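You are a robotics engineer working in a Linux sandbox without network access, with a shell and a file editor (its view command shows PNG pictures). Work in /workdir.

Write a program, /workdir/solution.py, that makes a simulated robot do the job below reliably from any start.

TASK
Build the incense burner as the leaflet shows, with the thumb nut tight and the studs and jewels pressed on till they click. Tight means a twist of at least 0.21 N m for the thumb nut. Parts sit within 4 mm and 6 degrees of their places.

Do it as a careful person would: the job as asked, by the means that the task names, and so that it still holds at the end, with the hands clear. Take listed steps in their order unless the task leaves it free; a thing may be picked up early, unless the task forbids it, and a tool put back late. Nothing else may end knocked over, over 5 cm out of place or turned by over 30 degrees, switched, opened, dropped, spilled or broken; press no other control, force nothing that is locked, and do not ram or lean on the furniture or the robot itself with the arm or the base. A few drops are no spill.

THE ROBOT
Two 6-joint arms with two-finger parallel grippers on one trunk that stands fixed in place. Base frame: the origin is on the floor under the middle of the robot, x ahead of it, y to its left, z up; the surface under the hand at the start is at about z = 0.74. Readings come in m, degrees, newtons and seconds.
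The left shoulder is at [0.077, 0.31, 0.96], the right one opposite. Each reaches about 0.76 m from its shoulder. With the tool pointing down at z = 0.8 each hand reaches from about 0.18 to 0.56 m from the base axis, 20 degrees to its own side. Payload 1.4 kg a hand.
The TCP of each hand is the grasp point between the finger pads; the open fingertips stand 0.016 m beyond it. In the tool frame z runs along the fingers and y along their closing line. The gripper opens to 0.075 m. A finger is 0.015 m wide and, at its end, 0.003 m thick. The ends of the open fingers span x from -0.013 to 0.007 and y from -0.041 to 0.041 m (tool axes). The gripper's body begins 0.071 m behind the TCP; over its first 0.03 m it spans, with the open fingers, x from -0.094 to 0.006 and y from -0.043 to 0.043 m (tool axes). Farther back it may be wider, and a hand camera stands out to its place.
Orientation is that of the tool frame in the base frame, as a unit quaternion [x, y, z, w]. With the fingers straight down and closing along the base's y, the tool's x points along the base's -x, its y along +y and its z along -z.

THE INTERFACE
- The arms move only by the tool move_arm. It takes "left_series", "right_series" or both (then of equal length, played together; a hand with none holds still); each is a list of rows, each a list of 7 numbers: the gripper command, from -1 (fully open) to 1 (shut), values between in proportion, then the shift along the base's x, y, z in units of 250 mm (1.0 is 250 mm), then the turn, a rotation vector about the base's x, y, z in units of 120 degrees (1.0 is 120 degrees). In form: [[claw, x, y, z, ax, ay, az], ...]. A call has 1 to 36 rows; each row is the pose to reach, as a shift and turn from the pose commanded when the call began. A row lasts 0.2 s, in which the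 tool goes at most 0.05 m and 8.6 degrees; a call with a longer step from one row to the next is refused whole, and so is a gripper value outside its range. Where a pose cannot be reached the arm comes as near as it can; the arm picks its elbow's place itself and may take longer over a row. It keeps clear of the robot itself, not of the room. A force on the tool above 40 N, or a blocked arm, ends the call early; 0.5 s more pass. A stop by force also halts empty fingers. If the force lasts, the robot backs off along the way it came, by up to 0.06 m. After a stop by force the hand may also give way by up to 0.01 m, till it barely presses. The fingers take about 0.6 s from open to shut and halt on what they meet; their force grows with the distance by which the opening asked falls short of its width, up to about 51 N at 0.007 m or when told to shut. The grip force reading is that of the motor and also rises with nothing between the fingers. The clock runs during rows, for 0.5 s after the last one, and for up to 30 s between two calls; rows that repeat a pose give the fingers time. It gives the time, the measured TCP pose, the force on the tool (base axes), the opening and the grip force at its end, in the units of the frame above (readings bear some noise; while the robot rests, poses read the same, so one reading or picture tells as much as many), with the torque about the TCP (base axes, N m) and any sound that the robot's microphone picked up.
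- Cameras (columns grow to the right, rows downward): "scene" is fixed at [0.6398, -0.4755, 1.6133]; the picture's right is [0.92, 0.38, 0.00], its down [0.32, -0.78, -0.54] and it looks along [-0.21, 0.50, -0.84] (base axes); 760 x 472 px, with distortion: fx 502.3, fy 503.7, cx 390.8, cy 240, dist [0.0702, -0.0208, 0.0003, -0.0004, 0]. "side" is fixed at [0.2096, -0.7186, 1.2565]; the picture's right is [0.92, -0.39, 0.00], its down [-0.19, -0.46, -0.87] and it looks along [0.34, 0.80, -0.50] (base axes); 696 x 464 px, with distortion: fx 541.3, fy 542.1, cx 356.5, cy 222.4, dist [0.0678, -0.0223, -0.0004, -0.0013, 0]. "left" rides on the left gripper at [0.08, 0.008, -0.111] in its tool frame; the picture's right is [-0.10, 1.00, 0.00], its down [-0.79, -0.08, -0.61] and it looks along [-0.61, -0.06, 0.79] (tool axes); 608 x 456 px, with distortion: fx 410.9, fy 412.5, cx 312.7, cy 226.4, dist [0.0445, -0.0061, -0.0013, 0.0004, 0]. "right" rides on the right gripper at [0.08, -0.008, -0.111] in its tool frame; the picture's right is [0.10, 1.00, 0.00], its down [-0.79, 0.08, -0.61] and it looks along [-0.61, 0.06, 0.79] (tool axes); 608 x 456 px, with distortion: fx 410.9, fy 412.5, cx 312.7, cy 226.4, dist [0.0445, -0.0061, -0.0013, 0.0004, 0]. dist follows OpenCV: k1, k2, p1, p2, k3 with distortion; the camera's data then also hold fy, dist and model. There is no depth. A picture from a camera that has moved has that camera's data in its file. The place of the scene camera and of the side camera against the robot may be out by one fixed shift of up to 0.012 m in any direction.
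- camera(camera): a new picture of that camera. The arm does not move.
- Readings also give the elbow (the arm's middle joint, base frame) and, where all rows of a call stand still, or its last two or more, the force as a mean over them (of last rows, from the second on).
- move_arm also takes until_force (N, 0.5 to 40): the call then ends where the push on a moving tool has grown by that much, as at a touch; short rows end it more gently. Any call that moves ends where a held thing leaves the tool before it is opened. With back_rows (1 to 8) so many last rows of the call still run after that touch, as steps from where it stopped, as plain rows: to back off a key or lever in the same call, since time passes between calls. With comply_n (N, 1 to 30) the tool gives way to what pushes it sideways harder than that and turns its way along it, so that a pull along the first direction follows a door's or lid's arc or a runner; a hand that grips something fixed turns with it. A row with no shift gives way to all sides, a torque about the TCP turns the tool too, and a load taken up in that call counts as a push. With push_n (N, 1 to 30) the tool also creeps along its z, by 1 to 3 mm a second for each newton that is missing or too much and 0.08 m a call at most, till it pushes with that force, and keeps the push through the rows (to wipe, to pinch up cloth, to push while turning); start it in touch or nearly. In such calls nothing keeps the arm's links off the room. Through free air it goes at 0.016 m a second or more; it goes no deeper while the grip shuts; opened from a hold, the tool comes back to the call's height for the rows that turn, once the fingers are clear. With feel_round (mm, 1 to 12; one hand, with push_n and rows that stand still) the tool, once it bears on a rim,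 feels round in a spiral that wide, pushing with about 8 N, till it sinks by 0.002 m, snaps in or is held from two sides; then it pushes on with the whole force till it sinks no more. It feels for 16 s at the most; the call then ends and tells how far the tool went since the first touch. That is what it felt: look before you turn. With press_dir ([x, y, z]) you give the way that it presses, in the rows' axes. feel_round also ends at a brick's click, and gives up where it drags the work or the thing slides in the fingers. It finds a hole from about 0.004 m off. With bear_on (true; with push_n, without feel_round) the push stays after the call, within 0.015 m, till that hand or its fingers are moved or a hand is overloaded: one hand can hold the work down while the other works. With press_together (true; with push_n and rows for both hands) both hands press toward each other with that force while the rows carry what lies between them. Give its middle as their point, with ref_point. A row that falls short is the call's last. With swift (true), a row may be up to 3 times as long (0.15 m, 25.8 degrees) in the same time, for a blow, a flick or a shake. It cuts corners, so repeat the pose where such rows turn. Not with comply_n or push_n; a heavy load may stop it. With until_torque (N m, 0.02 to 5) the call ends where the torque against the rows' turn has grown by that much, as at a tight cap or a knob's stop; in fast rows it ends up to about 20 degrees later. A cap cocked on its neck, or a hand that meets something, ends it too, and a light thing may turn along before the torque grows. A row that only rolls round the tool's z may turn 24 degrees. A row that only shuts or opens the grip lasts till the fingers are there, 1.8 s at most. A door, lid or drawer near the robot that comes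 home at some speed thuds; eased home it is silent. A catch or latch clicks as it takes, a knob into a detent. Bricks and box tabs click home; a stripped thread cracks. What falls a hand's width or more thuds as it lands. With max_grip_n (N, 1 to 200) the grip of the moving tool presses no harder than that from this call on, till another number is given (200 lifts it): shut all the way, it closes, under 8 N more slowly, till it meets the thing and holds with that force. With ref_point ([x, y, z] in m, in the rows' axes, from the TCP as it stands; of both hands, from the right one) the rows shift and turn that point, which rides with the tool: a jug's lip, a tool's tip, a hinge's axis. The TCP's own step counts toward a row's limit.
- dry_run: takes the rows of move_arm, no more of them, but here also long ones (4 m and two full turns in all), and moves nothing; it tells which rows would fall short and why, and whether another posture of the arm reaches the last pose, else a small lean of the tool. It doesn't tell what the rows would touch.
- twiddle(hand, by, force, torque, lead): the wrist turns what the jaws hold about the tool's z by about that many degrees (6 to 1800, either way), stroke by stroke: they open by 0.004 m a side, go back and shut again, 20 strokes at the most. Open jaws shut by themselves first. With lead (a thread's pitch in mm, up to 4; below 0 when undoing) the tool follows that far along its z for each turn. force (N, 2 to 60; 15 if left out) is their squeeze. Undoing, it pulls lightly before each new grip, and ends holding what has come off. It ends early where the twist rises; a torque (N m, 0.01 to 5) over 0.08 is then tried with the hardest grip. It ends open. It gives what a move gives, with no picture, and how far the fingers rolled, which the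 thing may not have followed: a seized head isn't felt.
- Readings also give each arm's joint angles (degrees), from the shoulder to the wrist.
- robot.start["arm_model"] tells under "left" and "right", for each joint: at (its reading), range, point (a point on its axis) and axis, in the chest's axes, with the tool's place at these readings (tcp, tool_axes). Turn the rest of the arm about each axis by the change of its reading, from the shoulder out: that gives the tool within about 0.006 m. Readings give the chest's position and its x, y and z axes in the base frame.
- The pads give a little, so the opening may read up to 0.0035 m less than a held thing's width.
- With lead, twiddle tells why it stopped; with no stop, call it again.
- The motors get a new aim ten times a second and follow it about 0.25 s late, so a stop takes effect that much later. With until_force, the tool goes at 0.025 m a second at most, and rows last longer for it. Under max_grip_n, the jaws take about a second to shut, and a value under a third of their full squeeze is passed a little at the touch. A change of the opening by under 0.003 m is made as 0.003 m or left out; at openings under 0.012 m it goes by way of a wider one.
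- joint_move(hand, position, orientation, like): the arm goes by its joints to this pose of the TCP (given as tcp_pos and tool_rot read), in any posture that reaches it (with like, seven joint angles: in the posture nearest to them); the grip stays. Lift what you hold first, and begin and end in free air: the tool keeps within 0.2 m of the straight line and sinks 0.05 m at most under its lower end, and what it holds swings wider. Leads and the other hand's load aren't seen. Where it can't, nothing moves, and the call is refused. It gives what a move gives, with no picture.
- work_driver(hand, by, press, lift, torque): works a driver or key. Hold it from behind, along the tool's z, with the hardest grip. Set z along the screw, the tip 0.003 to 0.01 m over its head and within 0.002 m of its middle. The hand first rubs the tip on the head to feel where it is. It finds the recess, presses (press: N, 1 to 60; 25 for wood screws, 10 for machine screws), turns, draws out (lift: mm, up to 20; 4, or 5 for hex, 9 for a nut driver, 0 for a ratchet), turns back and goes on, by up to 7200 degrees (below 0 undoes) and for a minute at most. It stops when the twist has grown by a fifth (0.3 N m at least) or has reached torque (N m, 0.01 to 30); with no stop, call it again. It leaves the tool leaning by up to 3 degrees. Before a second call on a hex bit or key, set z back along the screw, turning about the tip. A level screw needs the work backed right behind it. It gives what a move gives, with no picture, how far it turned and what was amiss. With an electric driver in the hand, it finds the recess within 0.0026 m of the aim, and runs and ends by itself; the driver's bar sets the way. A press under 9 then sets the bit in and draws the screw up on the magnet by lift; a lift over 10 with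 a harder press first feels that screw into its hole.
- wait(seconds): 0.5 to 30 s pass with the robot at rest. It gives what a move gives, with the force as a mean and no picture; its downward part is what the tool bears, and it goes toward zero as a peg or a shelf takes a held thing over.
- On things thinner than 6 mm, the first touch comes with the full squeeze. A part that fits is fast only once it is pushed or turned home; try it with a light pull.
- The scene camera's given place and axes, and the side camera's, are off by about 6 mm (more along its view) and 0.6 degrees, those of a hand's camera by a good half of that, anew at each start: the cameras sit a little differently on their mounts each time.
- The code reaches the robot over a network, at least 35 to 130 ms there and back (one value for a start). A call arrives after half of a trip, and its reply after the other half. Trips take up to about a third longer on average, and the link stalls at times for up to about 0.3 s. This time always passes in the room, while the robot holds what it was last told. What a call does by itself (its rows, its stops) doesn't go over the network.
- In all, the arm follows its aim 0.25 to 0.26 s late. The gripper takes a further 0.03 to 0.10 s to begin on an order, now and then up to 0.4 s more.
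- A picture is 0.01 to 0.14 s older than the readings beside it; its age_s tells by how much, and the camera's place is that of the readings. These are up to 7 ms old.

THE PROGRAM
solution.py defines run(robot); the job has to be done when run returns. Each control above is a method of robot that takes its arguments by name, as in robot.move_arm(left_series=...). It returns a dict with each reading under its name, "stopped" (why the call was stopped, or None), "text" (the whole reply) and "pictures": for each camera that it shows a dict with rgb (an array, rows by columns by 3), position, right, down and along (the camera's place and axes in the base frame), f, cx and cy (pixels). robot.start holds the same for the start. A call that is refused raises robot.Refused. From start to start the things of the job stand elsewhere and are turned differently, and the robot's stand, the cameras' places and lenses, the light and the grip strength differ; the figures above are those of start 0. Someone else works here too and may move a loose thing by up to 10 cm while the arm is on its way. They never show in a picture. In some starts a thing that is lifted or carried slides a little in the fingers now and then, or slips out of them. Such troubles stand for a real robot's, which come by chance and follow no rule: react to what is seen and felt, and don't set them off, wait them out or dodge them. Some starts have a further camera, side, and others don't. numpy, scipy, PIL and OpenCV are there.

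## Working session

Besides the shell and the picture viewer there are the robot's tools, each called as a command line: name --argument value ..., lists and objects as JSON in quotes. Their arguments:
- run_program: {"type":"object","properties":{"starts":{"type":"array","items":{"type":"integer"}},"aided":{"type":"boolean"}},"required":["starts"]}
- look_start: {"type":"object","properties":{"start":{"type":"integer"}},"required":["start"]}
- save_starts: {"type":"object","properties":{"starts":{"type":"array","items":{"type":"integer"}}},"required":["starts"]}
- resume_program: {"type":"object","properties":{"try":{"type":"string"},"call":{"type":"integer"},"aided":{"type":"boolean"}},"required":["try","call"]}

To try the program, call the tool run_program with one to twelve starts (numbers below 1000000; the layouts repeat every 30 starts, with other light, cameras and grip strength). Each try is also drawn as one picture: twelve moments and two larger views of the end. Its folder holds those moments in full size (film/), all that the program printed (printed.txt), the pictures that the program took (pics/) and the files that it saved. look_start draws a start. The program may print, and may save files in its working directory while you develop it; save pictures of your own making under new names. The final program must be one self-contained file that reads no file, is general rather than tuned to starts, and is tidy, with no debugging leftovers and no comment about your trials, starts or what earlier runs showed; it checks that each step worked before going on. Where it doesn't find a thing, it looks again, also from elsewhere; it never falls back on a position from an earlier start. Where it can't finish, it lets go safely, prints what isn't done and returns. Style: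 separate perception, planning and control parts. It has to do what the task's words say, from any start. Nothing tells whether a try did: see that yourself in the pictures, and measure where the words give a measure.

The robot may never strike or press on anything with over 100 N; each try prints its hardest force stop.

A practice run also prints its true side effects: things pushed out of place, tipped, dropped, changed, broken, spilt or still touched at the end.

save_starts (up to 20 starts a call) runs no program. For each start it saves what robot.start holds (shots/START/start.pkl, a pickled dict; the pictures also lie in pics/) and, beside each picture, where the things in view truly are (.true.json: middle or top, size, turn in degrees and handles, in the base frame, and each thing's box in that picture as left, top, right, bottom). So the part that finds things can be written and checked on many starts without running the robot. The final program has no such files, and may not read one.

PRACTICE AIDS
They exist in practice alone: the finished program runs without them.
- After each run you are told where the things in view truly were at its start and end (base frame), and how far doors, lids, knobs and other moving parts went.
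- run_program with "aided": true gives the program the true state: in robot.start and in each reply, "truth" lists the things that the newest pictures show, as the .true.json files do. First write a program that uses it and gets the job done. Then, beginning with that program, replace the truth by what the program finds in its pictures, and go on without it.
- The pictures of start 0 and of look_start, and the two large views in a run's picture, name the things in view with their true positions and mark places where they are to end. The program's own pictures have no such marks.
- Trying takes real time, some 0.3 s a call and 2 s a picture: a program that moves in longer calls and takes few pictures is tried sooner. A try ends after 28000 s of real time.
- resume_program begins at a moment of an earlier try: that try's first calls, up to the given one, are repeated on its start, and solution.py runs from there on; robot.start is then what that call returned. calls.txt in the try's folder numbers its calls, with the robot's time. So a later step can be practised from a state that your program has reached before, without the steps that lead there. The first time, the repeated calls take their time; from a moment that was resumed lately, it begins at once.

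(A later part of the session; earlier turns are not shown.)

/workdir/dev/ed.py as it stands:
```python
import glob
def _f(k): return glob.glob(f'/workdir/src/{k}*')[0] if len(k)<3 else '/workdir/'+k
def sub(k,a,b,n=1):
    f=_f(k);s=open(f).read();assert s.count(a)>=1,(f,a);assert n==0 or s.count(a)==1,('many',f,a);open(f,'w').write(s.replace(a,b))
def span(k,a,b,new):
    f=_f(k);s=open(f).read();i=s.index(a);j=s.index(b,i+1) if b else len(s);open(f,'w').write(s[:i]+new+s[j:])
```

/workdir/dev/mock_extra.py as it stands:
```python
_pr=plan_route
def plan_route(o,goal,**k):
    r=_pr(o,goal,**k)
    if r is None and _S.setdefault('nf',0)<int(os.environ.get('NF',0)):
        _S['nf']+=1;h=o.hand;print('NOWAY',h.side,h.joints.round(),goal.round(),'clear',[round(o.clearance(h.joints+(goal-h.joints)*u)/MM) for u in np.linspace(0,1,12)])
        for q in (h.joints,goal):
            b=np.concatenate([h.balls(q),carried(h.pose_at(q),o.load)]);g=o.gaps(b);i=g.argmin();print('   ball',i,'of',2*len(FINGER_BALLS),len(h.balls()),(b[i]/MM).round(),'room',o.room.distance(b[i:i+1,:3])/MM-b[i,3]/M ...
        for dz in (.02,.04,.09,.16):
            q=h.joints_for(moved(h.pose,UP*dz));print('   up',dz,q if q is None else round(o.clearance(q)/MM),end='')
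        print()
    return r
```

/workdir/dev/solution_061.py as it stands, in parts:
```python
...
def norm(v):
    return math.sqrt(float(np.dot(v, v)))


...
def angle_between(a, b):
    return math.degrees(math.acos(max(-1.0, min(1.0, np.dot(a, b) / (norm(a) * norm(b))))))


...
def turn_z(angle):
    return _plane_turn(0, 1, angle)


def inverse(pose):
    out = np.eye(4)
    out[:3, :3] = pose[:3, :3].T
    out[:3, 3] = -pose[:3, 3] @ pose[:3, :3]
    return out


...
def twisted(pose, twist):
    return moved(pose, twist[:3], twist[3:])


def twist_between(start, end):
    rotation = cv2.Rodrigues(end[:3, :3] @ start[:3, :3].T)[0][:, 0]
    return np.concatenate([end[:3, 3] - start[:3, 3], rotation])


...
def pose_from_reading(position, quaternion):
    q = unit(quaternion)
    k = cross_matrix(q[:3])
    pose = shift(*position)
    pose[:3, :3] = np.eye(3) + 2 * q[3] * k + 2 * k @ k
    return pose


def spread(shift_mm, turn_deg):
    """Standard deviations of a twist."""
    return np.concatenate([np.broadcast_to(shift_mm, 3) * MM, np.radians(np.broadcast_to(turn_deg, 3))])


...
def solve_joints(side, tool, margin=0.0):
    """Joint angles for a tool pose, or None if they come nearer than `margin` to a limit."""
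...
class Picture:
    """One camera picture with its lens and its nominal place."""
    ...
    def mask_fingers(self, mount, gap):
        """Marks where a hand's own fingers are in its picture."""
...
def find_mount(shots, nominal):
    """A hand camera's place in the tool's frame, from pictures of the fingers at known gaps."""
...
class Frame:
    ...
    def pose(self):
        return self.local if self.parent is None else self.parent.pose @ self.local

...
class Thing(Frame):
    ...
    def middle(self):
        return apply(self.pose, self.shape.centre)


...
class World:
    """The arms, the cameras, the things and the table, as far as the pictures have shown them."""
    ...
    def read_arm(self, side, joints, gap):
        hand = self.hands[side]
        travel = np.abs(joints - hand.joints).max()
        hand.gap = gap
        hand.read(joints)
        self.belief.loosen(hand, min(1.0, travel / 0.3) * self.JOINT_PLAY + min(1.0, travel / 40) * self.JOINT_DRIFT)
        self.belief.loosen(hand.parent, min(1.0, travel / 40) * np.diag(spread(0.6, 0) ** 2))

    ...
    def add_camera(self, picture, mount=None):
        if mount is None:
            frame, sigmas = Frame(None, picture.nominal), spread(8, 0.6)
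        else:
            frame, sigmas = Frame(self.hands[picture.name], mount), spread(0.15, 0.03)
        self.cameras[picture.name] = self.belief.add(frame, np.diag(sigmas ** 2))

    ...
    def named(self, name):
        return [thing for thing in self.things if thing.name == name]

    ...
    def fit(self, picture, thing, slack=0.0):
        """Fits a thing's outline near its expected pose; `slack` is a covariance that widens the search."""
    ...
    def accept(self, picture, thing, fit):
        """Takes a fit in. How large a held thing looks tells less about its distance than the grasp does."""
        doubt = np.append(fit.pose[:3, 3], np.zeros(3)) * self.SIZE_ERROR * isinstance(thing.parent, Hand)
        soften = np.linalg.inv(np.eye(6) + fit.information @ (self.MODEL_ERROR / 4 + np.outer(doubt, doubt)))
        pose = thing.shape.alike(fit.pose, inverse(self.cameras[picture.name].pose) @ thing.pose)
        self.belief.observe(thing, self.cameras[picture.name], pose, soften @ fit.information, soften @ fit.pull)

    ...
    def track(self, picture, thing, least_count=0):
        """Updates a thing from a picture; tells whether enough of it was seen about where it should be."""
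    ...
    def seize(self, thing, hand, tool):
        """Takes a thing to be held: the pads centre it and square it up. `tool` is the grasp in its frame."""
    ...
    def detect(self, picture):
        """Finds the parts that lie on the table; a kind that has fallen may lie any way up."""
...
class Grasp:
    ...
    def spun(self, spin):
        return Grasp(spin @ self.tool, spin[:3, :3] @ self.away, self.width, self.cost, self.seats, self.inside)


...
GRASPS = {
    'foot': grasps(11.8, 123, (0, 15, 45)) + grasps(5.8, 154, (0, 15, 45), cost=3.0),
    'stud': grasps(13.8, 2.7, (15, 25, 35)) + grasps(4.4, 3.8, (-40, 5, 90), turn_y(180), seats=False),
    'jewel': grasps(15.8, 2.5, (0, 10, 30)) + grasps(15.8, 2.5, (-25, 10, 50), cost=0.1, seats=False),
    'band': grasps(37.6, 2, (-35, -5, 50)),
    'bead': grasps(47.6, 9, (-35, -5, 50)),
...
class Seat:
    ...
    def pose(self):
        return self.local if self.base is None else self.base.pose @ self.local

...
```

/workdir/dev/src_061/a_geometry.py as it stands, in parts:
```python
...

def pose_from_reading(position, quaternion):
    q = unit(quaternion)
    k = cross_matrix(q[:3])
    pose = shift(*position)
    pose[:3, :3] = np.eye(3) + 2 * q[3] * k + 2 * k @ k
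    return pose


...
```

```bash
cd /workdir && cat > /tmp/e2.py <<'EOF'
from ed import *
sub('h','''        """Takes a fit in. How large a held thing looks tells less about its distance than the grasp does."""
        doubt = np.append(fit.pose[:3, 3], np.zeros(3)) * self.SIZE_ERROR * isinstance(thing.parent, Hand)
        soften = np.linalg.inv(np.eye(6) + fit.information @ (self.MODEL_ERROR / 4 + np.outer(doubt, doubt)))
''','''        """Takes a fit in. The grasp tells more about a held thing's distance, and the tilt of a stud seen end on."""
        sight, doubt = fit.pose[:3, 3], self.MODEL_ERROR / 4
        if isinstance(thing.parent, Hand):
            doubt[:3, :3] += np.outer(sight, sight) * self.SIZE_ERROR ** 2
            if thing.name == 'stud' and angle_between(sight, fit.pose[:3, 2]) < 30:
                doubt += np.diag(spread(0, 30) ** 2)
        soften = np.linalg.inv(np.eye(6) + fit.information @ doubt)
''')
EOF
PYTHONPATH=dev python /tmp/e2.py && cat src/*.py > /tmp/new.py
cat > dev/endon.py <<'EOF'
import sys,json,glob,os,numpy as np,importlib.util
from PIL import Image
d='/workdir/runs/061_start299'
calls=[int(l.split()[0]) for l in open(d+'/calls.txt') if 'camera' in l]
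fs=[f for f in sorted(glob.glob(d+'/pics/*.json'),key=lambda f:int(os.path.basename(f).split('_')[0])) if not os.path.basename(f).startswith('000')][-len(calls):]
F=dict(zip(calls,fs))
def data(f):
    j=json.load(open(f));j['rgb']=np.array(Image.open(f[:-4]+'png').convert('RGB'));return j
for path in sys.argv[1:]:
    sp=importlib.util.spec_from_file_location('s',path);S=importlib.util.module_from_spec(sp);sp.loader.exec_module(S)
    m0=S.inverse(S.pose_from_reading([0.2981,-0.1504,0.966],[0.001,1.0,0.002,-0.001]))@S.Picture('right',data('/workdir/start0/pics/000_right.json')).nominal
    def pic(f,gap,w):
        p=S.Picture('right',data(f));w.read_arm('right',S.solve_joints('right',p.nominal@S.inverse(m0),-20),gap)
        p.mask_fingers(w.cameras['right'].local if w.cameras else m0,gap);return p
    w=S.World();a=pic(d+'/pics/000_right.json',.0749,w);b=pic(d+'/pics/006_right.json',.035,w)
    mount=S.find_mount([(p,p.finger_gap) for p in (a,b)],a.mount)
    for trial in range(6):
        rng=np.random.default_rng(trial)
        w=S.World();w.add_camera(a,S.twisted(mount,rng.normal(size=6)*S.spread(.15,.05)*(trial>0)))
        p=pic(F[109],.0184,w);w.detect(p);p2=pic(F[111],.0184,w);w.detect(p2)
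        h=w.hands['right'];t=min(w.named('stud'),key=lambda t:S.norm(t.middle-h.pose[:3,3]))
        out=[]
        p=pic(F[114],.0032,w)
        g=min((g.spun(s) for g in S.GRASPS['stud'] if g.width<.006 for s in [S.turn_z(k) for k in range(0,360,5)]),key=lambda g:S.norm(S.twist_between(t.pose@g.tool,h.pose)[3:]))
        w.seize(t,h,g.tool)
        for n in (114,116,119,121):
            p=pic(F[n],.0032,w);f=w.fit(p,t);s=w.track(p,t)
            out.append(f'{n}: m{f.merit if f else 0:.2f} {s} tilt {S.angle_between(t.pose[:3,2],S.UP):.0f} view {S.angle_between(t.pose[:3,3]-w.cameras["right"].pose[:3,3],t.pose[:3,2]):.0f} z {t.middle[2]:.4f}')
        print(path[-10:],' | '.join(out))
EOF
python dev/endon.py dev/solution_061.py /tmp/new.py 2>&1 | tail -14 | cut -c1-220
```

```text
                          ~~~~~~~~^^^
  File "/workdir/dev/solution_061.py", line 1443, in detect
    view, camera = self.table_view(picture), self.cameras[picture.name]
                   ~~~~~~~~~~~~~~~^^^^^^^^^
  File "/workdir/dev/solution_061.py", line 1316, in table_view
    for *centre, radius in carried(inverse(camera), self._other_arms(picture)):
                                                    ~~~~~~~~~~~~~~~~^^^^^^^^^
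  File "/workdir/dev/solution_061.py", line 1228, in _other_arms
    return np.concatenate([hand.balls() for side, hand in self.hands.items() if side != picture.name])
                           ~~~~~~~~~~^^
  File "/workdir/dev/solution_061.py", line 1066, in balls
    joints = self.true_joints if joints is None else joints + self.bend(joints)
             ^^^^^^^^^^^^^^^^
AttributeError: 'Hand' object has no attribute 'true_joints'
```

```bash
cd /workdir && sed -i "s/p=S.Picture('right',data(f));/p=S.Picture('right',data(f));w.read_arm('left',S.PARKED,.03);/" dev/endon.py && python dev/endon.py dev/solution_061.py /tmp/new.py 2>&1 | tail -14 | cut -c1-220
```

```text
ion_061.py 114: m0.69 True tilt 143 view 13 z 0.7493 | 116: m0.86 True tilt 143 view 13 z 0.7830 | 119: m0.67 True tilt 139 view 13 z 0.7929 | 121: m0.75 True tilt 160 view 13 z 0.7555
ion_061.py 114: m0.67 True tilt 143 view 13 z 0.7494 | 116: m0.86 True tilt 143 view 13 z 0.7830 | 119: m0.68 True tilt 139 view 13 z 0.7931 | 121: m0.76 True tilt 160 view 13 z 0.7556
ion_061.py 114: m0.68 True tilt 143 view 13 z 0.7493 | 116: m0.86 True tilt 143 view 13 z 0.7830 | 119: m0.68 True tilt 139 view 13 z 0.7935 | 121: m0.74 True tilt 160 view 13 z 0.7561
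ion_061.py 114: m0.71 True tilt 143 view 13 z 0.7490 | 116: m0.85 True tilt 144 view 13 z 0.7825 | 119: m0.74 True tilt 140 view 13 z 0.7923 | 121: m0.79 True tilt 161 view 13 z 0.7575
ion_061.py 114: m0.74 True tilt 144 view 14 z 0.7493 | 116: m0.82 True tilt 144 view 14 z 0.7829 | 119: m0.53 True tilt 136 view 10 z 0.7918 | 121: m0.71 True tilt 157 view 10 z 0.7528
ion_061.py 114: m0.74 True tilt 144 view 14 z 0.7492 | 116: m0.83 True tilt 144 view 14 z 0.7829 | 119: m0.54 True tilt 134 view 8 z 0.7914 | 121: m0.77 True tilt 156 view 9 z 0.7527
tmp/new.py 114: m0.69 True tilt 144 view 14 z 0.7493 | 116: m0.85 True tilt 144 view 14 z 0.7829 | 119: m0.72 True tilt 140 view 14 z 0.7930 | 121: m0.77 True tilt 161 view 14 z 0.7556
tmp/new.py 114: m0.67 True tilt 144 view 14 z 0.7493 | 116: m0.84 True tilt 144 view 14 z 0.7830 | 119: m0.69 True tilt 140 view 14 z 0.7928 | 121: m0.82 True tilt 160 view 13 z 0.7552
tmp/new.py 114: m0.68 True tilt 144 view 14 z 0.7493 | 116: m0.85 True tilt 144 view 14 z 0.7829 | 119: m0.70 True tilt 140 view 14 z 0.7934 | 121: m0.73 True tilt 161 view 14 z 0.7561
tmp/new.py 114: m0.71 True tilt 144 view 13 z 0.7490 | 116: m0.84 True tilt 144 view 13 z 0.7825 | 119: m0.72 True tilt 140 view 13 z 0.7923 | 121: m0.79 True tilt 161 view 13 z 0.7575
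tmp/new.py 114: m0.74 True tilt 145 view 15 z 0.7492 | 116: m0.82 True tilt 145 view 15 z 0.7829 | 119: m0.73 True tilt 141 view 15 z 0.7921 | 121: m0.72 True tilt 162 view 15 z 0.7542
tmp/new.py 114: m0.74 True tilt 145 view 15 z 0.7492 | 116: m0.84 True tilt 145 view 15 z 0.7828 | 119: m0.70 True tilt 141 view 15 z 0.7917 | 121: m0.76 True tilt 162 view 15 z 0.7540
```

```bash
cd /workdir && sed -e 's/range(6)/range(40)/' -e 's/S.spread(.15,.05)/S.spread(.2,.07)/' -e "s/        w.seize(t,h,g.tool)/        t.local=S.twisted(t.local,rng.normal(size=6)*S.spread(.6,1.5));w.seize(t,h,g.tool)/" dev/endon.py > dev/endon2.py && (python dev/endon2.py dev/solution_061.py > /tmp/o1.txt 2>&1 & python dev/endon2.py /tmp/new.py > /tmp/o2.txt 2>&1; wait); for f in /tmp/o1.txt /tmp/o2.txt; do echo $f; awk -F'|' '{split($3,a," "); printf "%s%s ", a[5], (a[3]=="True"?"":"x")}' $f; echo; grep -c False $f; done
```

```text
/tmp/o1.txt
136 139 141 135 123 139 129 136 139 125 136 129 139 143 136 137 136 124 124 129 128 136 134 138 136 130 138 129 136 129 140 129 126 130 142 139 136 122 137 139 
0
/tmp/o2.txt
142 140 141 135 140 138 140 142 139 141 140 142 139 142 140 137 141 140 137 141 139 139 141 140 141 137 144 142 140 140 140 141 139 141 142 140 139 140 138 140 
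0
```

```bash
cd /workdir && cat src/*.py > solution.py && awk 'length>125' solution.py | head; diff dev/solution_061.py solution.py; python dev/mock.py 'runs/054_start272/cp/0331*' 2>&1 | tail -3 | cut -c1-250; cp solution.py dev/solution_068.py; rm -rf dev/src_068; cp -r src dev/src_068
```

```text
1260,1262c1260,1266
<         """Takes a fit in. How large a held thing looks tells less about its distance than the grasp does."""
<         doubt = np.append(fit.pose[:3, 3], np.zeros(3)) * self.SIZE_ERROR * isinstance(thing.parent, Hand)
<         soften = np.linalg.inv(np.eye(6) + fit.information @ (self.MODEL_ERROR / 4 + np.outer(doubt, doubt)))
---
>         """Takes a fit in. The grasp tells more about a held thing's distance, and the tilt of a stud seen end on."""
>         sight, doubt = fit.pose[:3, 3], self.MODEL_ERROR / 4
>         if isinstance(thing.parent, Hand):
>             doubt[:3, :3] += np.outer(sight, sight) * self.SIZE_ERROR ** 2
>             if thing.name == 'stud' and angle_between(sight, fit.pose[:3, 2]) < 30:
>                 doubt += np.diag(spread(0, 30) ** 2)
>         soften = np.linalg.inv(np.eye(6) + fit.information @ doubt)
054_start272 ok calls 688 cpu 34 moves 19 {}
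```

run_program --starts '[299,303,304,305,306,307,309,310,311,312,313,314]'

```text
start 299: the program ran to its end; ended at 1508 s after 1054 calls; force stops 0; side effects: none; picture: runs/068_start299/film.png
truly, at the start (base frame, m): burner foot middle [0.5, -0.082, 0.822], turned -90.0 degrees; brass band middle [0.305, -0.071, 0.745], turned -85.0 degrees; turned bead middle [0.443, 0.054, 0.756], turned 97.0 degrees; brass band middle [0.476, -0.266, 0.745], turned 169.0 degrees; flared neck middle [0.532, 0.323, 0.752], turned 53.0 degrees; square capital middle [0.573, 0.104, 0.753], turned -178.0 degrees; thick washer middle [0.492, 0.15, 0.743], turned -117.0 degrees; burner body middle [0.629, -0.23, 0.79], turned 133.0 degrees; brass liner middle [0.672, -0.418, 0.758], turned 102.0 degrees; iron grate middle [0.316, -0.366, 0.75], turned 95.0 degrees; pierced lid middle [0.326, -0.19, 0.766], turned 101.0 degrees; thumb nut middle [0.436, 0.13, 0.747], turned 44.0 degrees; brass corner stud middle [0.436, -0.181, 0.749], turned 163.0 degrees; red jewel middle [0.517, -0.179, 0.746], turned 1.0 degrees; brass corner stud middle [0.387, -0.061, 0.749], turned 141.0 degrees; red jewel middle [0.375, 0.056, 0.746], turned -111.0 degrees
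truly, at the end (base frame, m): burner foot middle [0.37, -0.048, 0.822], turned 1.0 degrees; brass band middle [0.371, -0.048, 0.789], turned -40.0 degrees; turned bead middle [0.371, -0.048, 0.81], turned -40.0 degrees; brass band middle [0.37, -0.049, 0.831], turned -86.0 degrees; flared neck middle [0.37, -0.049, 0.847], turned -8.0 degrees; square capital middle [0.37, -0.048, 0.872], turned 91.0 degrees; thick washer middle [0.37, -0.048, 0.888], turned -128.0 degrees; burner body middle [0.37, -0.048, 0.919], turned 180.0 degrees; brass liner middle [0.37, -0.048, 0.944], turned 89.0 degrees; iron grate middle [0.369, -0.05, 0.94], turned 154.0 degrees; pierced lid middle [0.37, -0.048, 0.981], turned 89.0 degrees; thumb nut middle [0.37, -0.048, 0.899], turned 12.0 degrees; brass corner stud middle [0.429, -0.105, 0.762], turned -165.0 degrees; red jewel middle [0.369, -0.01, 0.776], turned 112.0 degrees; brass corner stud middle [0.311, 0.009, 0.762], turned -71.0 degrees; red jewel middle [0.371, -0.085, 0.776], turned -148.0 degrees
The incense burner is built: 8 studs and jewels have clicked, and the wrist read 0.61 N m on the nut.

start 303: the program ran to its end; ended at 1469 s after 1036 calls; force stops 0; side effects: none; picture: runs/068_start303/film.png
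truly, at the start (base frame, m): burner foot middle [0.5, 0.118, 0.822], turned -90.0 degrees; brass band middle [0.49, 0.438, 0.745], turned -45.0 degrees; turned bead middle [0.377, 0.427, 0.756], turned -5.0 degrees; brass band middle [0.541, 0.54, 0.745], turned -16.0 degrees; flared neck middle [0.634, 0.181, 0.752], turned 125.0 degrees; square capital middle [0.604, 0.424, 0.753], turned -49.0 degrees; thick washer middle [0.546, 0.263, 0.743], turned 166.0 degrees; burner body middle [0.534, -0.1, 0.79], turned -86.0 degrees; brass liner middle [0.672, -0.185, 0.758], turned -32.0 degrees; iron grate middle [0.439, -0.264, 0.75], turned -84.0 degrees; pierced lid middle [0.333, 0.186, 0.766], turned 35.0 degrees; thumb nut middle [0.471, 0.283, 0.747], turned -162.0 degrees; brass corner stud middle [0.534, 0.222, 0.749], turned 149.0 degrees; red jewel middle [0.303, 0.028, 0.746], turned 99.0 degrees; brass corner stud middle [0.53, 0.02, 0.749], turned 2.0 degrees; red jewel middle [0.303, -0.031, 0.746], turned -12.0 degrees
truly, at the end (base frame, m): burner foot middle [0.374, 0.084, 0.822], turned -180.0 degrees; brass band middle [0.374, 0.083, 0.789], turned -75.0 degrees; turned bead middle [0.373, 0.084, 0.81], turned 10.0 degrees; brass band middle [0.374, 0.084, 0.831], turned -77.0 degrees; flared neck middle [0.374, 0.084, 0.848], turned 112.0 degrees; square capital middle [0.374, 0.084, 0.872], turned -89.0 degrees; thick washer middle [0.374, 0.084, 0.888], turned 125.0 degrees; burner body middle [0.375, 0.085, 0.919], turned 1.0 degrees; brass liner middle [0.375, 0.084, 0.944], turned 91.0 degrees; iron grate middle [0.375, 0.084, 0.94], turned -8.0 degrees; pierced lid middle [0.375, 0.083, 0.981], turned 1.0 degrees; thumb nut middle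 [0.374, 0.084, 0.899], turned 163.0 degrees; brass corner stud middle [0.316, 0.142, 0.761], turned 175.0 degrees; red jewel middle [0.374, 0.046, 0.776], turned 20.0 degrees; brass corner stud middle [0.432, 0.026, 0.762], turned 107.0 degrees; red jewel middle [0.336, 0.084, 0.776], turned -126.0 degrees
The incense burner is built: 8 studs and jewels have clicked, and the wrist read 0.47 N m on the nut.

start 304: the program ran to its end; ended at 1627 s after 1157 calls; force stops 0; side effects: none; picture: runs/068_start304/film.png
truly, at the start (base frame, m): burner foot middle [0.488, 0.106, 0.822], turned -115.0 degrees; brass band middle [0.711, 0.344, 0.745], turned -162.0 degrees; turned bead middle [0.708, 0.417, 0.756], turned -89.0 degrees; brass band middle [0.48, 0.432, 0.745], turned -15.0 degrees; flared neck middle [0.62, 0.395, 0.752], turned -165.0 degrees; square capital middle [0.534, 0.271, 0.753], turned -83.0 degrees; thick washer middle [0.582, 0.489, 0.743], turned -40.0 degrees; burner body middle [0.645, -0.028, 0.79], turned -90.0 degrees; brass liner middle [0.65, -0.188, 0.758], turned -4.0 degrees; iron grate middle [0.537, -0.305, 0.75], turned -11.0 degrees; pierced lid middle [0.455, -0.241, 0.766], turned -84.0 degrees; thumb nut middle [0.423, 0.277, 0.747], turned 14.0 degrees; brass corner stud middle [0.523, -0.095, 0.749], turned -127.0 degrees; red jewel middle [0.351, 0.329, 0.746], turned 101.0 degrees; brass corner stud middle [0.348, 0.043, 0.749], turned -176.0 degrees; red jewel middle [0.648, 0.132, 0.746], turned 78.0 degrees
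truly, at the end (base frame, m): burner foot middle [0.371, 0.087, 0.822], turned 179.0 degrees; turned bead middle [0.372, 0.088, 0.81], turned -136.0 degrees; brass band middle [0.371, 0.088, 0.789], turned -92.0 degrees; square capital middle [0.371, 0.087, 0.872], turned -91.0 degrees; thick washer middle [0.371, 0.087, 0.888], turned -97.0 degrees; burner body middle [0.37, 0.086, 0.919], turned -91.0 degrees; brass liner middle [0.371, 0.086, 0.944], turned 90.0 degrees; iron grate middle [0.371, 0.085, 0.94], turned 48.0 degrees; pierced lid middle [0.37, 0.086, 0.981], turned -1.0 degrees; thumb nut middle [0.371, 0.087, 0.899], turned -119.0 degrees; brass corner stud middle [0.313, 0.146, 0.761], turned 99.0 degrees; red jewel middle [0.408, 0.087, 0.776], turned 51.0 degrees; red jewel middle [0.37, 0.05, 0.776], turned -26.0 degrees; brass corner stud middle [0.429, 0.145, 0.761], turned 30.0 degrees; brass corner stud middle [0.428, 0.029, 0.761], turned 59.0 degrees; red jewel middle [0.371, 0.125, 0.776], turned -155.0 degrees
The incense burner is built: 8 studs and jewels have clicked, and the wrist read 0.58 N m on the nut.

start 305: the program ran to its end; ended at 1531 s after 1075 calls; force stops 0; side effects: none; picture: runs/068_start305/film.png
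truly, at the start (base frame, m): burner foot middle [0.5, 0.118, 0.822], turned -90.0 degrees; brass band middle [0.659, 0.391, 0.745], turned 154.0 degrees; turned bead middle [0.312, 0.304, 0.756], turned 53.0 degrees; brass band middle [0.613, 0.075, 0.745], turned -153.0 degrees; flared neck middle [0.501, 0.487, 0.752], turned 89.0 degrees; square capital middle [0.585, 0.272, 0.753], turned -178.0 degrees; thick washer middle [0.593, 0.355, 0.743], turned 9.0 degrees; burner body middle [0.532, -0.063, 0.79], turned 103.0 degrees; brass liner middle [0.601, -0.252, 0.758], turned -30.0 degrees; iron grate middle [0.439, -0.216, 0.75], turned 107.0 degrees; pierced lid middle [0.321, -0.116, 0.766], turned 76.0 degrees; thumb nut middle [0.359, 0.18, 0.747], turned 43.0 degrees; brass corner stud middle [0.621, 0.151, 0.749], turned -109.0 degrees; red jewel middle [0.343, 0.383, 0.746], turned 44.0 degrees; brass corner stud middle [0.359, 0.113, 0.749], turned 125.0 degrees; red jewel middle [0.483, 0.377, 0.746], turned -125.0 degrees
truly, at the end (base frame, m): burner foot middle [0.367, 0.091, 0.822], turned 180.0 degrees; turned bead middle [0.366, 0.091, 0.81], turned 98.0 degrees; brass band middle [0.367, 0.091, 0.789], turned -93.0 degrees; square capital middle [0.367, 0.09, 0.872], turned 180.0 degrees; burner body middle [0.366, 0.09, 0.919], turned 180.0 degrees; brass liner middle [0.365, 0.09, 0.944], turned 89.0 degrees; iron grate middle [0.365, 0.089, 0.94], turned 108.0 degrees; pierced lid middle [0.365, 0.089, 0.981], turned 89.0 degrees; brass corner stud middle [0.425, 0.148, 0.761], turned 69.0 degrees; red jewel middle [0.366, 0.053, 0.776], turned 99.0 degrees; brass corner stud middle [0.309, 0.149, 0.761], turned 73.0 degrees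; red jewel middle [0.367, 0.128, 0.776], turned -59.0 degrees; brass corner stud middle [0.424, 0.032, 0.761], turned 129.0 degrees; red jewel middle [0.404, 0.09, 0.776], turned 64.0 degrees; stud block middle [0.395, -0.082, 0.746], turned -90.0 degrees
The incense burner is built: 8 studs and jewels have clicked, and the wrist read 0.70 N m on the nut.

start 306: the program ran to its end; ended at 1694 s after 1186 calls; force stops 0; side effects: none; picture: runs/068_start306/film.png
truly, at the start (base frame, m): burner foot middle [0.487, 0.085, 0.822], turned -101.0 degrees; brass band middle [0.521, 0.39, 0.745], turned 130.0 degrees; turned bead middle [0.354, 0.12, 0.756], turned 42.0 degrees; brass band middle [0.621, 0.116, 0.745], turned -24.0 degrees; flared neck middle [0.373, 0.439, 0.752], turned 134.0 degrees; square capital middle [0.6, 0.248, 0.753], turned -148.0 degrees; thick washer middle [0.458, 0.369, 0.743], turned 72.0 degrees; burner body middle [0.604, -0.108, 0.79], turned -16.0 degrees; brass liner middle [0.592, -0.37, 0.758], turned -123.0 degrees; iron grate middle [0.303, -0.246, 0.75], turned 19.0 degrees; pierced lid middle [0.467, -0.069, 0.766], turned 117.0 degrees; thumb nut middle [0.592, 0.413, 0.747], turned -12.0 degrees; brass corner stud middle [0.494, 0.305, 0.749], turned 112.0 degrees; red jewel middle [0.653, 0.35, 0.746], turned 153.0 degrees; brass corner stud middle [0.501, -0.179, 0.749], turned -14.0 degrees; red jewel middle [0.632, -0.008, 0.746], turned 52.0 degrees
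truly, at the end (base frame, m): burner foot middle [0.367, 0.058, 0.822], turned 179.0 degrees; brass band middle [0.366, 0.058, 0.789], turned -127.0 degrees; turned bead middle [0.366, 0.058, 0.81], turned -28.0 degrees; brass band middle [0.367, 0.057, 0.831], turned -24.0 degrees; flared neck middle [0.367, 0.058, 0.847], turned 63.0 degrees; square capital middle [0.367, 0.058, 0.872], turned 180.0 degrees; thick washer middle [0.367, 0.058, 0.888], turned -1.0 degrees; burner body middle [0.367, 0.06, 0.919], turned -1.0 degrees; brass liner middle [0.367, 0.06, 0.944], turned 0.0 degrees; iron grate middle [0.366, 0.06, 0.94], turned 139.0 degrees; pierced lid middle [0.366, 0.06, 0.981], turned 90.0 degrees; thumb nut middle [0.367, 0.058, 0.899], turned -17.0 degrees; brass corner stud middle [0.308, 0.001, 0.762], turned -108.0 degrees; red jewel middle [0.366, 0.021, 0.776], turned 16.0 degrees; brass corner stud middle [0.424, -0.001, 0.762], turned 138.0 degrees; red jewel middle [0.368, 0.096, 0.776], turned 32.0 degrees
The incense burner is built: 8 studs and jewels have clicked, and the wrist read 0.45 N m on the nut.

start 307: the program ran to its end; ended at 1994 s after 1286 calls; force stops 0; side effects: none; picture: runs/068_start307/film.png
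truly, at the start (base frame, m): burner foot middle [0.5, 0.018, 0.822], turned -90.0 degrees; brass band middle [0.441, 0.268, 0.745], turned -133.0 degrees; turned bead middle [0.53, 0.139, 0.756], turned 32.0 degrees; brass band middle [0.421, 0.15, 0.745], turned 145.0 degrees; flared neck middle [0.473, 0.369, 0.752], turned 53.0 degrees; square capital middle [0.555, 0.253, 0.753], turned -62.0 degrees; thick washer middle [0.668, -0.02, 0.743], turned -11.0 degrees; burner body middle [0.589, -0.153, 0.79], turned 39.0 degrees; brass liner middle [0.485, -0.413, 0.758], turned 26.0 degrees; iron grate middle [0.298, -0.175, 0.75], turned 103.0 degrees; pierced lid middle [0.475, -0.158, 0.766], turned -166.0 degrees; thumb nut middle [0.351, 0.127, 0.747], turned -65.0 degrees; brass corner stud middle [0.612, -0.338, 0.749], turned 106.0 degrees; red jewel middle [0.329, 0.245, 0.746], turned 113.0 degrees; brass corner stud middle [0.459, -0.244, 0.749], turned 149.0 degrees; red jewel middle [0.391, 0.064, 0.746], turned -79.0 degrees
truly, at the end (base frame, m): burner foot middle [0.362, -0.015, 0.822], turned 1.0 degrees; brass band middle [0.363, -0.015, 0.831], turned 152.0 degrees; turned bead middle [0.362, -0.015, 0.81], turned 0.0 degrees; brass band middle [0.362, -0.016, 0.789], turned 18.0 degrees; square capital middle [0.362, -0.015, 0.872], turned -179.0 degrees; burner body middle [0.363, -0.014, 0.919], turned 92.0 degrees; brass liner middle [0.364, -0.016, 0.944], turned 3.0 degrees; iron grate middle [0.363, -0.015, 0.94], turned 106.0 degrees; pierced lid middle [0.362, -0.016, 0.981], turned -177.0 degrees; thumb nut middle [0.362, -0.015, 0.899], turned 108.0 degrees; brass corner stud middle [0.303, 0.043, 0.762], turned -172.0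 degrees; red jewel middle [0.325, -0.015, 0.776], turned -170.0 degrees; brass corner stud middle [0.305, -0.073, 0.762], turned 81.0 degrees; red jewel middle [0.362, 0.023, 0.776], turned -3.0 degrees; brass corner stud middle [0.421, -0.072, 0.761], turned -100.0 degrees; red jewel middle [0.363, -0.052, 0.776], turned 155.0 degrees
The incense burner is built: 8 studs and jewels have clicked, and the wrist read 0.63 N m on the nut.

start 309: the program ran to its end; ended at 1515 s after 1064 calls; force stops 0; side effects: none; picture: runs/068_start309/film.png
truly, at the start (base frame, m): burner foot middle [0.532, 0.075, 0.822], turned 72.0 degrees; brass band middle [0.328, 0.464, 0.745], turned -146.0 degrees; turned bead middle [0.425, 0.387, 0.756], turned -173.0 degrees; brass band middle [0.584, 0.482, 0.745], turned 14.0 degrees; flared neck middle [0.656, 0.347, 0.752], turned 65.0 degrees; square capital middle [0.582, 0.231, 0.753], turned -105.0 degrees; thick washer middle [0.439, 0.231, 0.743], turned 123.0 degrees; burner body middle [0.643, -0.101, 0.79], turned -105.0 degrees; brass liner middle [0.605, -0.319, 0.758], turned -39.0 degrees; iron grate middle [0.479, -0.246, 0.75], turned 95.0 degrees; pierced lid middle [0.487, -0.345, 0.766], turned -153.0 degrees; thumb nut middle [0.524, 0.341, 0.747], turned 148.0 degrees; brass corner stud middle [0.488, -0.039, 0.749], turned 180.0 degrees; red jewel middle [0.429, 0.321, 0.746], turned 170.0 degrees; brass corner stud middle [0.398, 0.066, 0.749], turned -49.0 degrees; red jewel middle [0.295, 0.222, 0.746], turned -143.0 degrees
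truly, at the end (base frame, m): burner foot middle [0.366, 0.034, 0.822], turned -1.0 degrees; brass band middle [0.367, 0.035, 0.789], turned 64.0 degrees; turned bead middle [0.366, 0.034, 0.81], turned 36.0 degrees; brass band middle [0.367, 0.034, 0.831], turned -15.0 degrees; flared neck middle [0.366, 0.033, 0.848], turned 21.0 degrees; square capital middle [0.366, 0.034, 0.872], turned -91.0 degrees; thick washer middle [0.367, 0.034, 0.888], turned 81.0 degrees; burner body middle [0.366, 0.034, 0.919], turned 0.0 degrees; brass liner middle [0.367, 0.033, 0.944], turned 0.0 degrees; iron grate middle [0.367, 0.034, 0.94], turned 140.0 degrees; pierced lid middle [0.366, 0.034, 0.981], turned -90.0 degrees; thumb nut middle [0.366, 0.034, 0.899], turned 89.0 degrees; brass corner stud middle [0.309, 0.093, 0.761], turned 96.0 degrees; red jewel middle [0.329, 0.035, 0.776], turned 25.0 degrees; brass corner stud middle [0.307, -0.023, 0.761], turned 113.0 degrees; red jewel middle [0.367, 0.072, 0.776], turned -125.0 degrees
The incense burner is built: 8 studs and jewels have clicked, and the wrist read 0.62 N m on the nut.

start 310: the program ran to its end; ended at 1540 s after 1075 calls; force stops 0; side effects: none; picture: runs/068_start310/film.png
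truly, at the start (base frame, m): burner foot middle [0.5, -0.082, 0.822], turned -90.0 degrees; brass band middle [0.34, -0.023, 0.745], turned 128.0 degrees; turned bead middle [0.554, 0.081, 0.756], turned -21.0 degrees; brass band middle [0.633, -0.125, 0.745], turned 76.0 degrees; flared neck middle [0.566, 0.341, 0.752], turned -92.0 degrees; square capital middle [0.681, 0.286, 0.753], turned -156.0 degrees; thick washer middle [0.681, 0.077, 0.743], turned -121.0 degrees; burner body middle [0.622, -0.218, 0.79], turned 12.0 degrees; brass liner middle [0.764, -0.397, 0.758], turned -96.0 degrees; iron grate middle [0.581, -0.501, 0.75], turned -115.0 degrees; pierced lid middle [0.485, -0.285, 0.766], turned 152.0 degrees; thumb nut middle [0.461, 0.079, 0.747], turned -160.0 degrees; brass corner stud middle [0.275, -0.325, 0.749], turned -153.0 degrees; red jewel middle [0.34, -0.128, 0.746], turned -131.0 degrees; brass corner stud middle [0.341, -0.203, 0.749], turned 68.0 degrees; red jewel middle [0.621, 0.018, 0.746], turned -170.0 degrees
truly, at the end (base frame, m): burner foot middle [0.367, 0.036, 0.822], turned -91.0 degrees; brass band middle [0.368, 0.037, 0.789], turned -144.0 degrees; square capital middle [0.367, 0.036, 0.872], turned 89.0 degrees; thick washer middle [0.368, 0.036, 0.888], turned -164.0 degrees; burner body middle [0.366, 0.036, 0.919], turned 89.0 degrees; brass liner middle [0.367, 0.036, 0.944], turned -91.0 degrees; iron grate middle [0.368, 0.035, 0.94], turned -41.0 degrees; pierced lid middle [0.368, 0.035, 0.981], turned 178.0 degrees; thumb nut middle [0.367, 0.036, 0.899], turned 90.0 degrees; brass corner stud middle [0.425, -0.023, 0.762], turned -106.0 degrees; red jewel middle [0.33, 0.037, 0.776], turned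 132.0 degrees; brass corner stud middle [0.426, 0.093, 0.762], turned 9.0 degrees; red jewel middle [0.368, 0.074, 0.776], turned -152.0 degrees; brass corner stud middle [0.309, -0.021, 0.761], turned -58.0 degrees; red jewel middle [0.405, 0.036, 0.776], turned 82.0 degrees; brass corner stud middle [0.31, 0.095, 0.762], turned 53.0 degrees
The incense burner is built: 8 studs and jewels have clicked, and the wrist read 0.63 N m on the nut.

start 311: the program ran to its end; ended at 1830 s after 1301 calls; force stops 0; side effects: none; picture: runs/068_start311/film.png
truly, at the start (base frame, m): burner foot middle [0.472, -0.036, 0.822], turned -105.0 degrees; brass band middle [0.387, 0.103, 0.745], turned -106.0 degrees; turned bead middle [0.479, 0.182, 0.756], turned 87.0 degrees; brass band middle [0.607, 0.335, 0.745], turned 76.0 degrees; flared neck middle [0.476, 0.273, 0.752], turned 175.0 degrees; square capital middle [0.57, 0.222, 0.753], turned -3.0 degrees; thick washer middle [0.654, 0.261, 0.743], turned 160.0 degrees; burner body middle [0.629, -0.229, 0.79], turned -20.0 degrees; brass liner middle [0.63, -0.366, 0.758], turned 165.0 degrees; iron grate middle [0.609, -0.108, 0.75], turned -10.0 degrees; pierced lid middle [0.518, -0.235, 0.766], turned 85.0 degrees; thumb nut middle [0.399, 0.268, 0.747], turned -38.0 degrees; brass corner stud middle [0.466, 0.118, 0.749], turned -138.0 degrees; red jewel middle [0.64, 0.034, 0.746], turned 115.0 degrees; brass corner stud middle [0.5, 0.088, 0.749], turned 106.0 degrees; red jewel middle [0.349, -0.327, 0.746], turned -2.0 degrees
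truly, at the end (base frame, m): burner foot middle [0.394, 0.02, 0.822], turned 175.0 degrees; brass band middle [0.395, 0.02, 0.789], turned 146.0 degrees; turned bead middle [0.394, 0.02, 0.81], turned 6.0 degrees; brass band middle [0.395, 0.019, 0.831], turned 47.0 degrees; flared neck middle [0.394, 0.019, 0.848], turned 143.0 degrees; square capital middle [0.394, 0.02, 0.872], turned -5.0 degrees; thick washer middle [0.394, 0.019, 0.888], turned 114.0 degrees; burner body middle [0.395, 0.02, 0.919], turned -6.0 degrees; brass liner middle [0.394, 0.02, 0.944], turned -95.0 degrees; iron grate middle [0.393, 0.019, 0.94], turned 45.0 degrees; pierced lid middle [0.394, 0.02, 0.981], turned 84.0 degrees; thumb nut middle [0.394, 0.02, 0.899], turned -79.0 degrees; brass corner stud middle [0.457, 0.072, 0.761], turned -155.0 degrees; red jewel middle [0.391, -0.017, 0.776], turned 14.0 degrees; brass corner stud middle [0.342, 0.083, 0.761], turned -100.0 degrees; red jewel middle [0.431, 0.016, 0.776], turned -41.0 degrees
The incense burner is built: 8 studs and jewels have clicked, and the wrist read 0.45 N m on the nut.

start 312: the program ran to its end; ended at 1658 s after 1063 calls; force stops 0; side effects: none; picture: runs/068_start312/film.png
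truly, at the start (base frame, m): burner foot middle [0.5, 0.018, 0.822], turned -90.0 degrees; brass band middle [0.473, -0.176, 0.745], turned 30.0 degrees; turned bead middle [0.401, 0.245, 0.756], turned -101.0 degrees; brass band middle [0.322, -0.067, 0.745], turned 89.0 degrees; flared neck middle [0.713, 0.318, 0.752], turned 110.0 degrees; square capital middle [0.625, 0.158, 0.753], turned -101.0 degrees; thick washer middle [0.326, 0.041, 0.743], turned 178.0 degrees; burner body middle [0.605, -0.146, 0.79], turned -102.0 degrees; brass liner middle [0.595, -0.265, 0.758], turned 97.0 degrees; iron grate middle [0.574, -0.42, 0.75], turned 134.0 degrees; pierced lid middle [0.629, 0.011, 0.766], turned -159.0 degrees; thumb nut middle [0.506, 0.188, 0.747], turned -10.0 degrees; brass corner stud middle [0.482, 0.123, 0.749], turned -6.0 degrees; red jewel middle [0.533, 0.331, 0.746], turned -166.0 degrees; brass corner stud middle [0.358, -0.003, 0.749], turned 50.0 degrees; red jewel middle [0.402, -0.054, 0.746], turned 120.0 degrees
truly, at the end (base frame, m): burner foot middle [0.369, 0.063, 0.822], turned -180.0 degrees; turned bead middle [0.371, 0.063, 0.81], turned 140.0 degrees; flared neck middle [0.37, 0.063, 0.847], turned 63.0 degrees; square capital middle [0.369, 0.063, 0.872], turned -90.0 degrees; thick washer middle [0.369, 0.063, 0.888], turned 178.0 degrees; burner body middle [0.37, 0.065, 0.919], turned -89.0 degrees; brass liner middle [0.369, 0.064, 0.944], turned -179.0 degrees; iron grate middle [0.368, 0.062, 0.94], turned -150.0 degrees; pierced lid middle [0.369, 0.064, 0.981], turned -180.0 degrees; thumb nut middle [0.369, 0.063, 0.899], turned -119.0 degrees; brass corner stud middle [0.312, 0.005, 0.761], turned 70.0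 degrees; brass corner stud middle [0.428, 0.006, 0.762], turned 140.0 degrees; red jewel middle [0.37, 0.026, 0.776], turned 40.0 degrees; brass corner stud middle [0.311, 0.121, 0.761], turned -106.0 degrees; red jewel middle [0.332, 0.063, 0.776], turned 75.0 degrees; stud block middle [0.395, -0.182, 0.746], turned -90.0 degrees
The incense burner is built: 8 studs and jewels have clicked, and the wrist read 0.58 N m on the nut.

start 313: the program ran to its end; ended at 1624 s after 1081 calls; force stops 0; side effects: none; picture: runs/068_start313/film.png
truly, at the start (base frame, m): burner foot middle [0.5, 0.018, 0.822], turned -90.0 degrees; brass band middle [0.56, 0.15, 0.745], turned -133.0 degrees; turned bead middle [0.381, 0.25, 0.756], turned 134.0 degrees; brass band middle [0.608, 0.387, 0.745], turned -63.0 degrees; flared neck middle [0.596, 0.27, 0.752], turned -157.0 degrees; square capital middle [0.451, 0.432, 0.753], turned 85.0 degrees; thick washer middle [0.353, 0.145, 0.743], turned -39.0 degrees; burner body middle [0.623, -0.167, 0.79], turned -83.0 degrees; brass liner middle [0.588, -0.313, 0.758], turned 100.0 degrees; iron grate middle [0.319, -0.226, 0.75], turned 117.0 degrees; pierced lid middle [0.438, -0.362, 0.766], turned -85.0 degrees; thumb nut middle [0.375, 0.328, 0.747], turned 5.0 degrees; brass corner stud middle [0.614, 0.084, 0.749], turned 110.0 degrees; red jewel middle [0.605, 0.013, 0.746], turned 29.0 degrees; brass corner stud middle [0.499, -0.27, 0.749], turned -25.0 degrees; red jewel middle [0.658, -0.059, 0.746], turned -76.0 degrees
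truly, at the end (base frame, m): burner foot middle [0.362, -0.013, 0.822], turned -1.0 degrees; brass band middle [0.362, -0.014, 0.789], turned 61.0 degrees; turned bead middle [0.362, -0.014, 0.81], turned -155.0 degrees; brass band middle [0.362, -0.013, 0.831], turned -140.0 degrees; flared neck middle [0.362, -0.013, 0.847], turned 157.0 degrees; square capital middle [0.362, -0.013, 0.872], turned 90.0 degrees; thick washer middle [0.362, -0.012, 0.888], turned -68.0 degrees; burner body middle [0.363, -0.012, 0.919], turned -90.0 degrees; brass liner middle [0.362, -0.012, 0.944], turned 180.0 degrees; iron grate middle [0.362, -0.012, 0.94], turned 117.0 degrees; pierced lid middle [0.362, -0.013, 0.981], turned -1.0 degrees; thumb nut middle [0.362, -0.013, 0.899], turned -43.0 degrees; brass corner stud middle [0.303, -0.071, 0.762], turned -132.0 degrees; red jewel middle [0.362, 0.024, 0.776], turned 138.0 degrees; brass corner stud middle [0.305, 0.045, 0.762], turned -55.0 degrees; red jewel middle [0.362, -0.051, 0.776], turned -42.0 degrees
The incense burner is built: 8 studs and jewels have clicked, and the wrist read 0.90 N m on the nut.

start 314: the program ran to its end; ended at 1672 s after 1153 calls; force stops 0; side effects: none; picture: runs/068_start314/film.png
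truly, at the start (base frame, m): burner foot middle [0.5, 0.068, 0.822], turned -90.0 degrees; brass band middle [0.549, 0.289, 0.745], turned -155.0 degrees; turned bead middle [0.319, 0.404, 0.756], turned 169.0 degrees; brass band middle [0.417, 0.266, 0.745], turned 1.0 degrees; flared neck middle [0.359, 0.162, 0.752], turned 53.0 degrees; square capital middle [0.499, 0.47, 0.753], turned 12.0 degrees; thick washer middle [0.489, 0.205, 0.743], turned -5.0 degrees; burner body middle [0.608, -0.087, 0.79], turned -84.0 degrees; brass liner middle [0.503, -0.324, 0.758], turned 79.0 degrees; iron grate middle [0.636, -0.22, 0.75], turned -148.0 degrees; pierced lid middle [0.488, -0.092, 0.766], turned -95.0 degrees; thumb nut middle [0.518, 0.378, 0.747], turned 53.0 degrees; brass corner stud middle [0.469, -0.209, 0.749], turned -178.0 degrees; red jewel middle [0.388, -0.015, 0.746], turned -27.0 degrees; brass corner stud middle [0.653, 0.092, 0.749], turned 51.0 degrees; red jewel middle [0.606, 0.073, 0.746], turned -5.0 degrees
truly, at the end (base frame, m): burner foot middle [0.378, 0.06, 0.822], turned 179.0 degrees; brass band middle [0.378, 0.06, 0.831], turned 177.0 degrees; turned bead middle [0.379, 0.06, 0.81], turned 7.0 degrees; brass band middle [0.378, 0.061, 0.789], turned -149.0 degrees; flared neck middle [0.378, 0.059, 0.847], turned 23.0 degrees; square capital middle [0.378, 0.06, 0.872], turned 0.0 degrees; thick washer middle [0.378, 0.059, 0.888], turned -34.0 degrees; burner body middle [0.378, 0.061, 0.919], turned -90.0 degrees; brass liner middle [0.375, 0.061, 0.944], turned 180.0 degrees; iron grate middle [0.377, 0.06, 0.94], turned -132.0 degrees; pierced lid middle [0.376, 0.06, 0.981], turned -90.0 degrees; thumb nut middle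 [0.378, 0.06, 0.899], turned -4.0 degrees; brass corner stud middle [0.437, 0.117, 0.762], turned -155.0 degrees; red jewel middle [0.415, 0.06, 0.776], turned -76.0 degrees; brass corner stud middle [0.321, 0.119, 0.762], turned 9.0 degrees; red jewel middle [0.378, 0.097, 0.776], turned 62.0 degrees
The incense burner is built: 8 studs and jewels have clicked, and the wrist read 0.69 N m on the nut.
```

```bash
cd /workdir && ls runs/068_start313/film | tail -4 && python - <<'EOF'
import glob,cv2,numpy as np,json,os
ims=[]
ends={299:(.37,-.048),303:(.374,.084),304:(.371,.087),305:(.367,.091),306:(.367,.058),307:(.362,-.015),309:(.366,.034),310:(.367,.036),311:(.394,.02),312:(.369,.063),313:(.362,-.013),314:(.378,.06)}
for s,(x,y) in ends.items():
    d=f'runs/068_start{s}';f=sorted(glob.glob(d+'/film/*'))
    f=[g for g in f if os.path.basename(g)[0].isdigit()][-1];im=cv2.imread(f);j=json.load(open(d+'/pics/000_scene.json'))
    k=im.shape[1]/cv2.imread(d+'/pics/000_scene.png').shape[1]
    v=np.array([x,y,.86])-j['position'];u=(j['cx']+j['f']*(v@j['right'])/(v@j['along']))*k;w=(j['cy']+j['f']*(v@j['down'])/(v@j['along']))*k
    c=cv2.getRectSubPix(im,(int(150*k),int(170*k)),(float(u),float(w)));c=cv2.resize(c,(330,374),interpolation=cv2.INTER_CUBIC)
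    cv2.putText(c,str(s),(4,18),0,.6,(0,255,255),2);ims.append(c)
cv2.imwrite('dev/ends068.png',np.vstack([np.hstack(ims[k:k+4]) for k in (0,4,8)]))
EOF
grep -il "crack" runs/*/printed.txt | head; grep -h -o "heard[^;|]*" runs/05[4-7]*/printed.txt | cut -c1-40 | sed 's/[0-9.]\+/N/g' | sort | uniq -c | sort -rn | head -8
```

```text
08_899s.png
09_1107s.png
10_1363s.png
11_1624s.png
```

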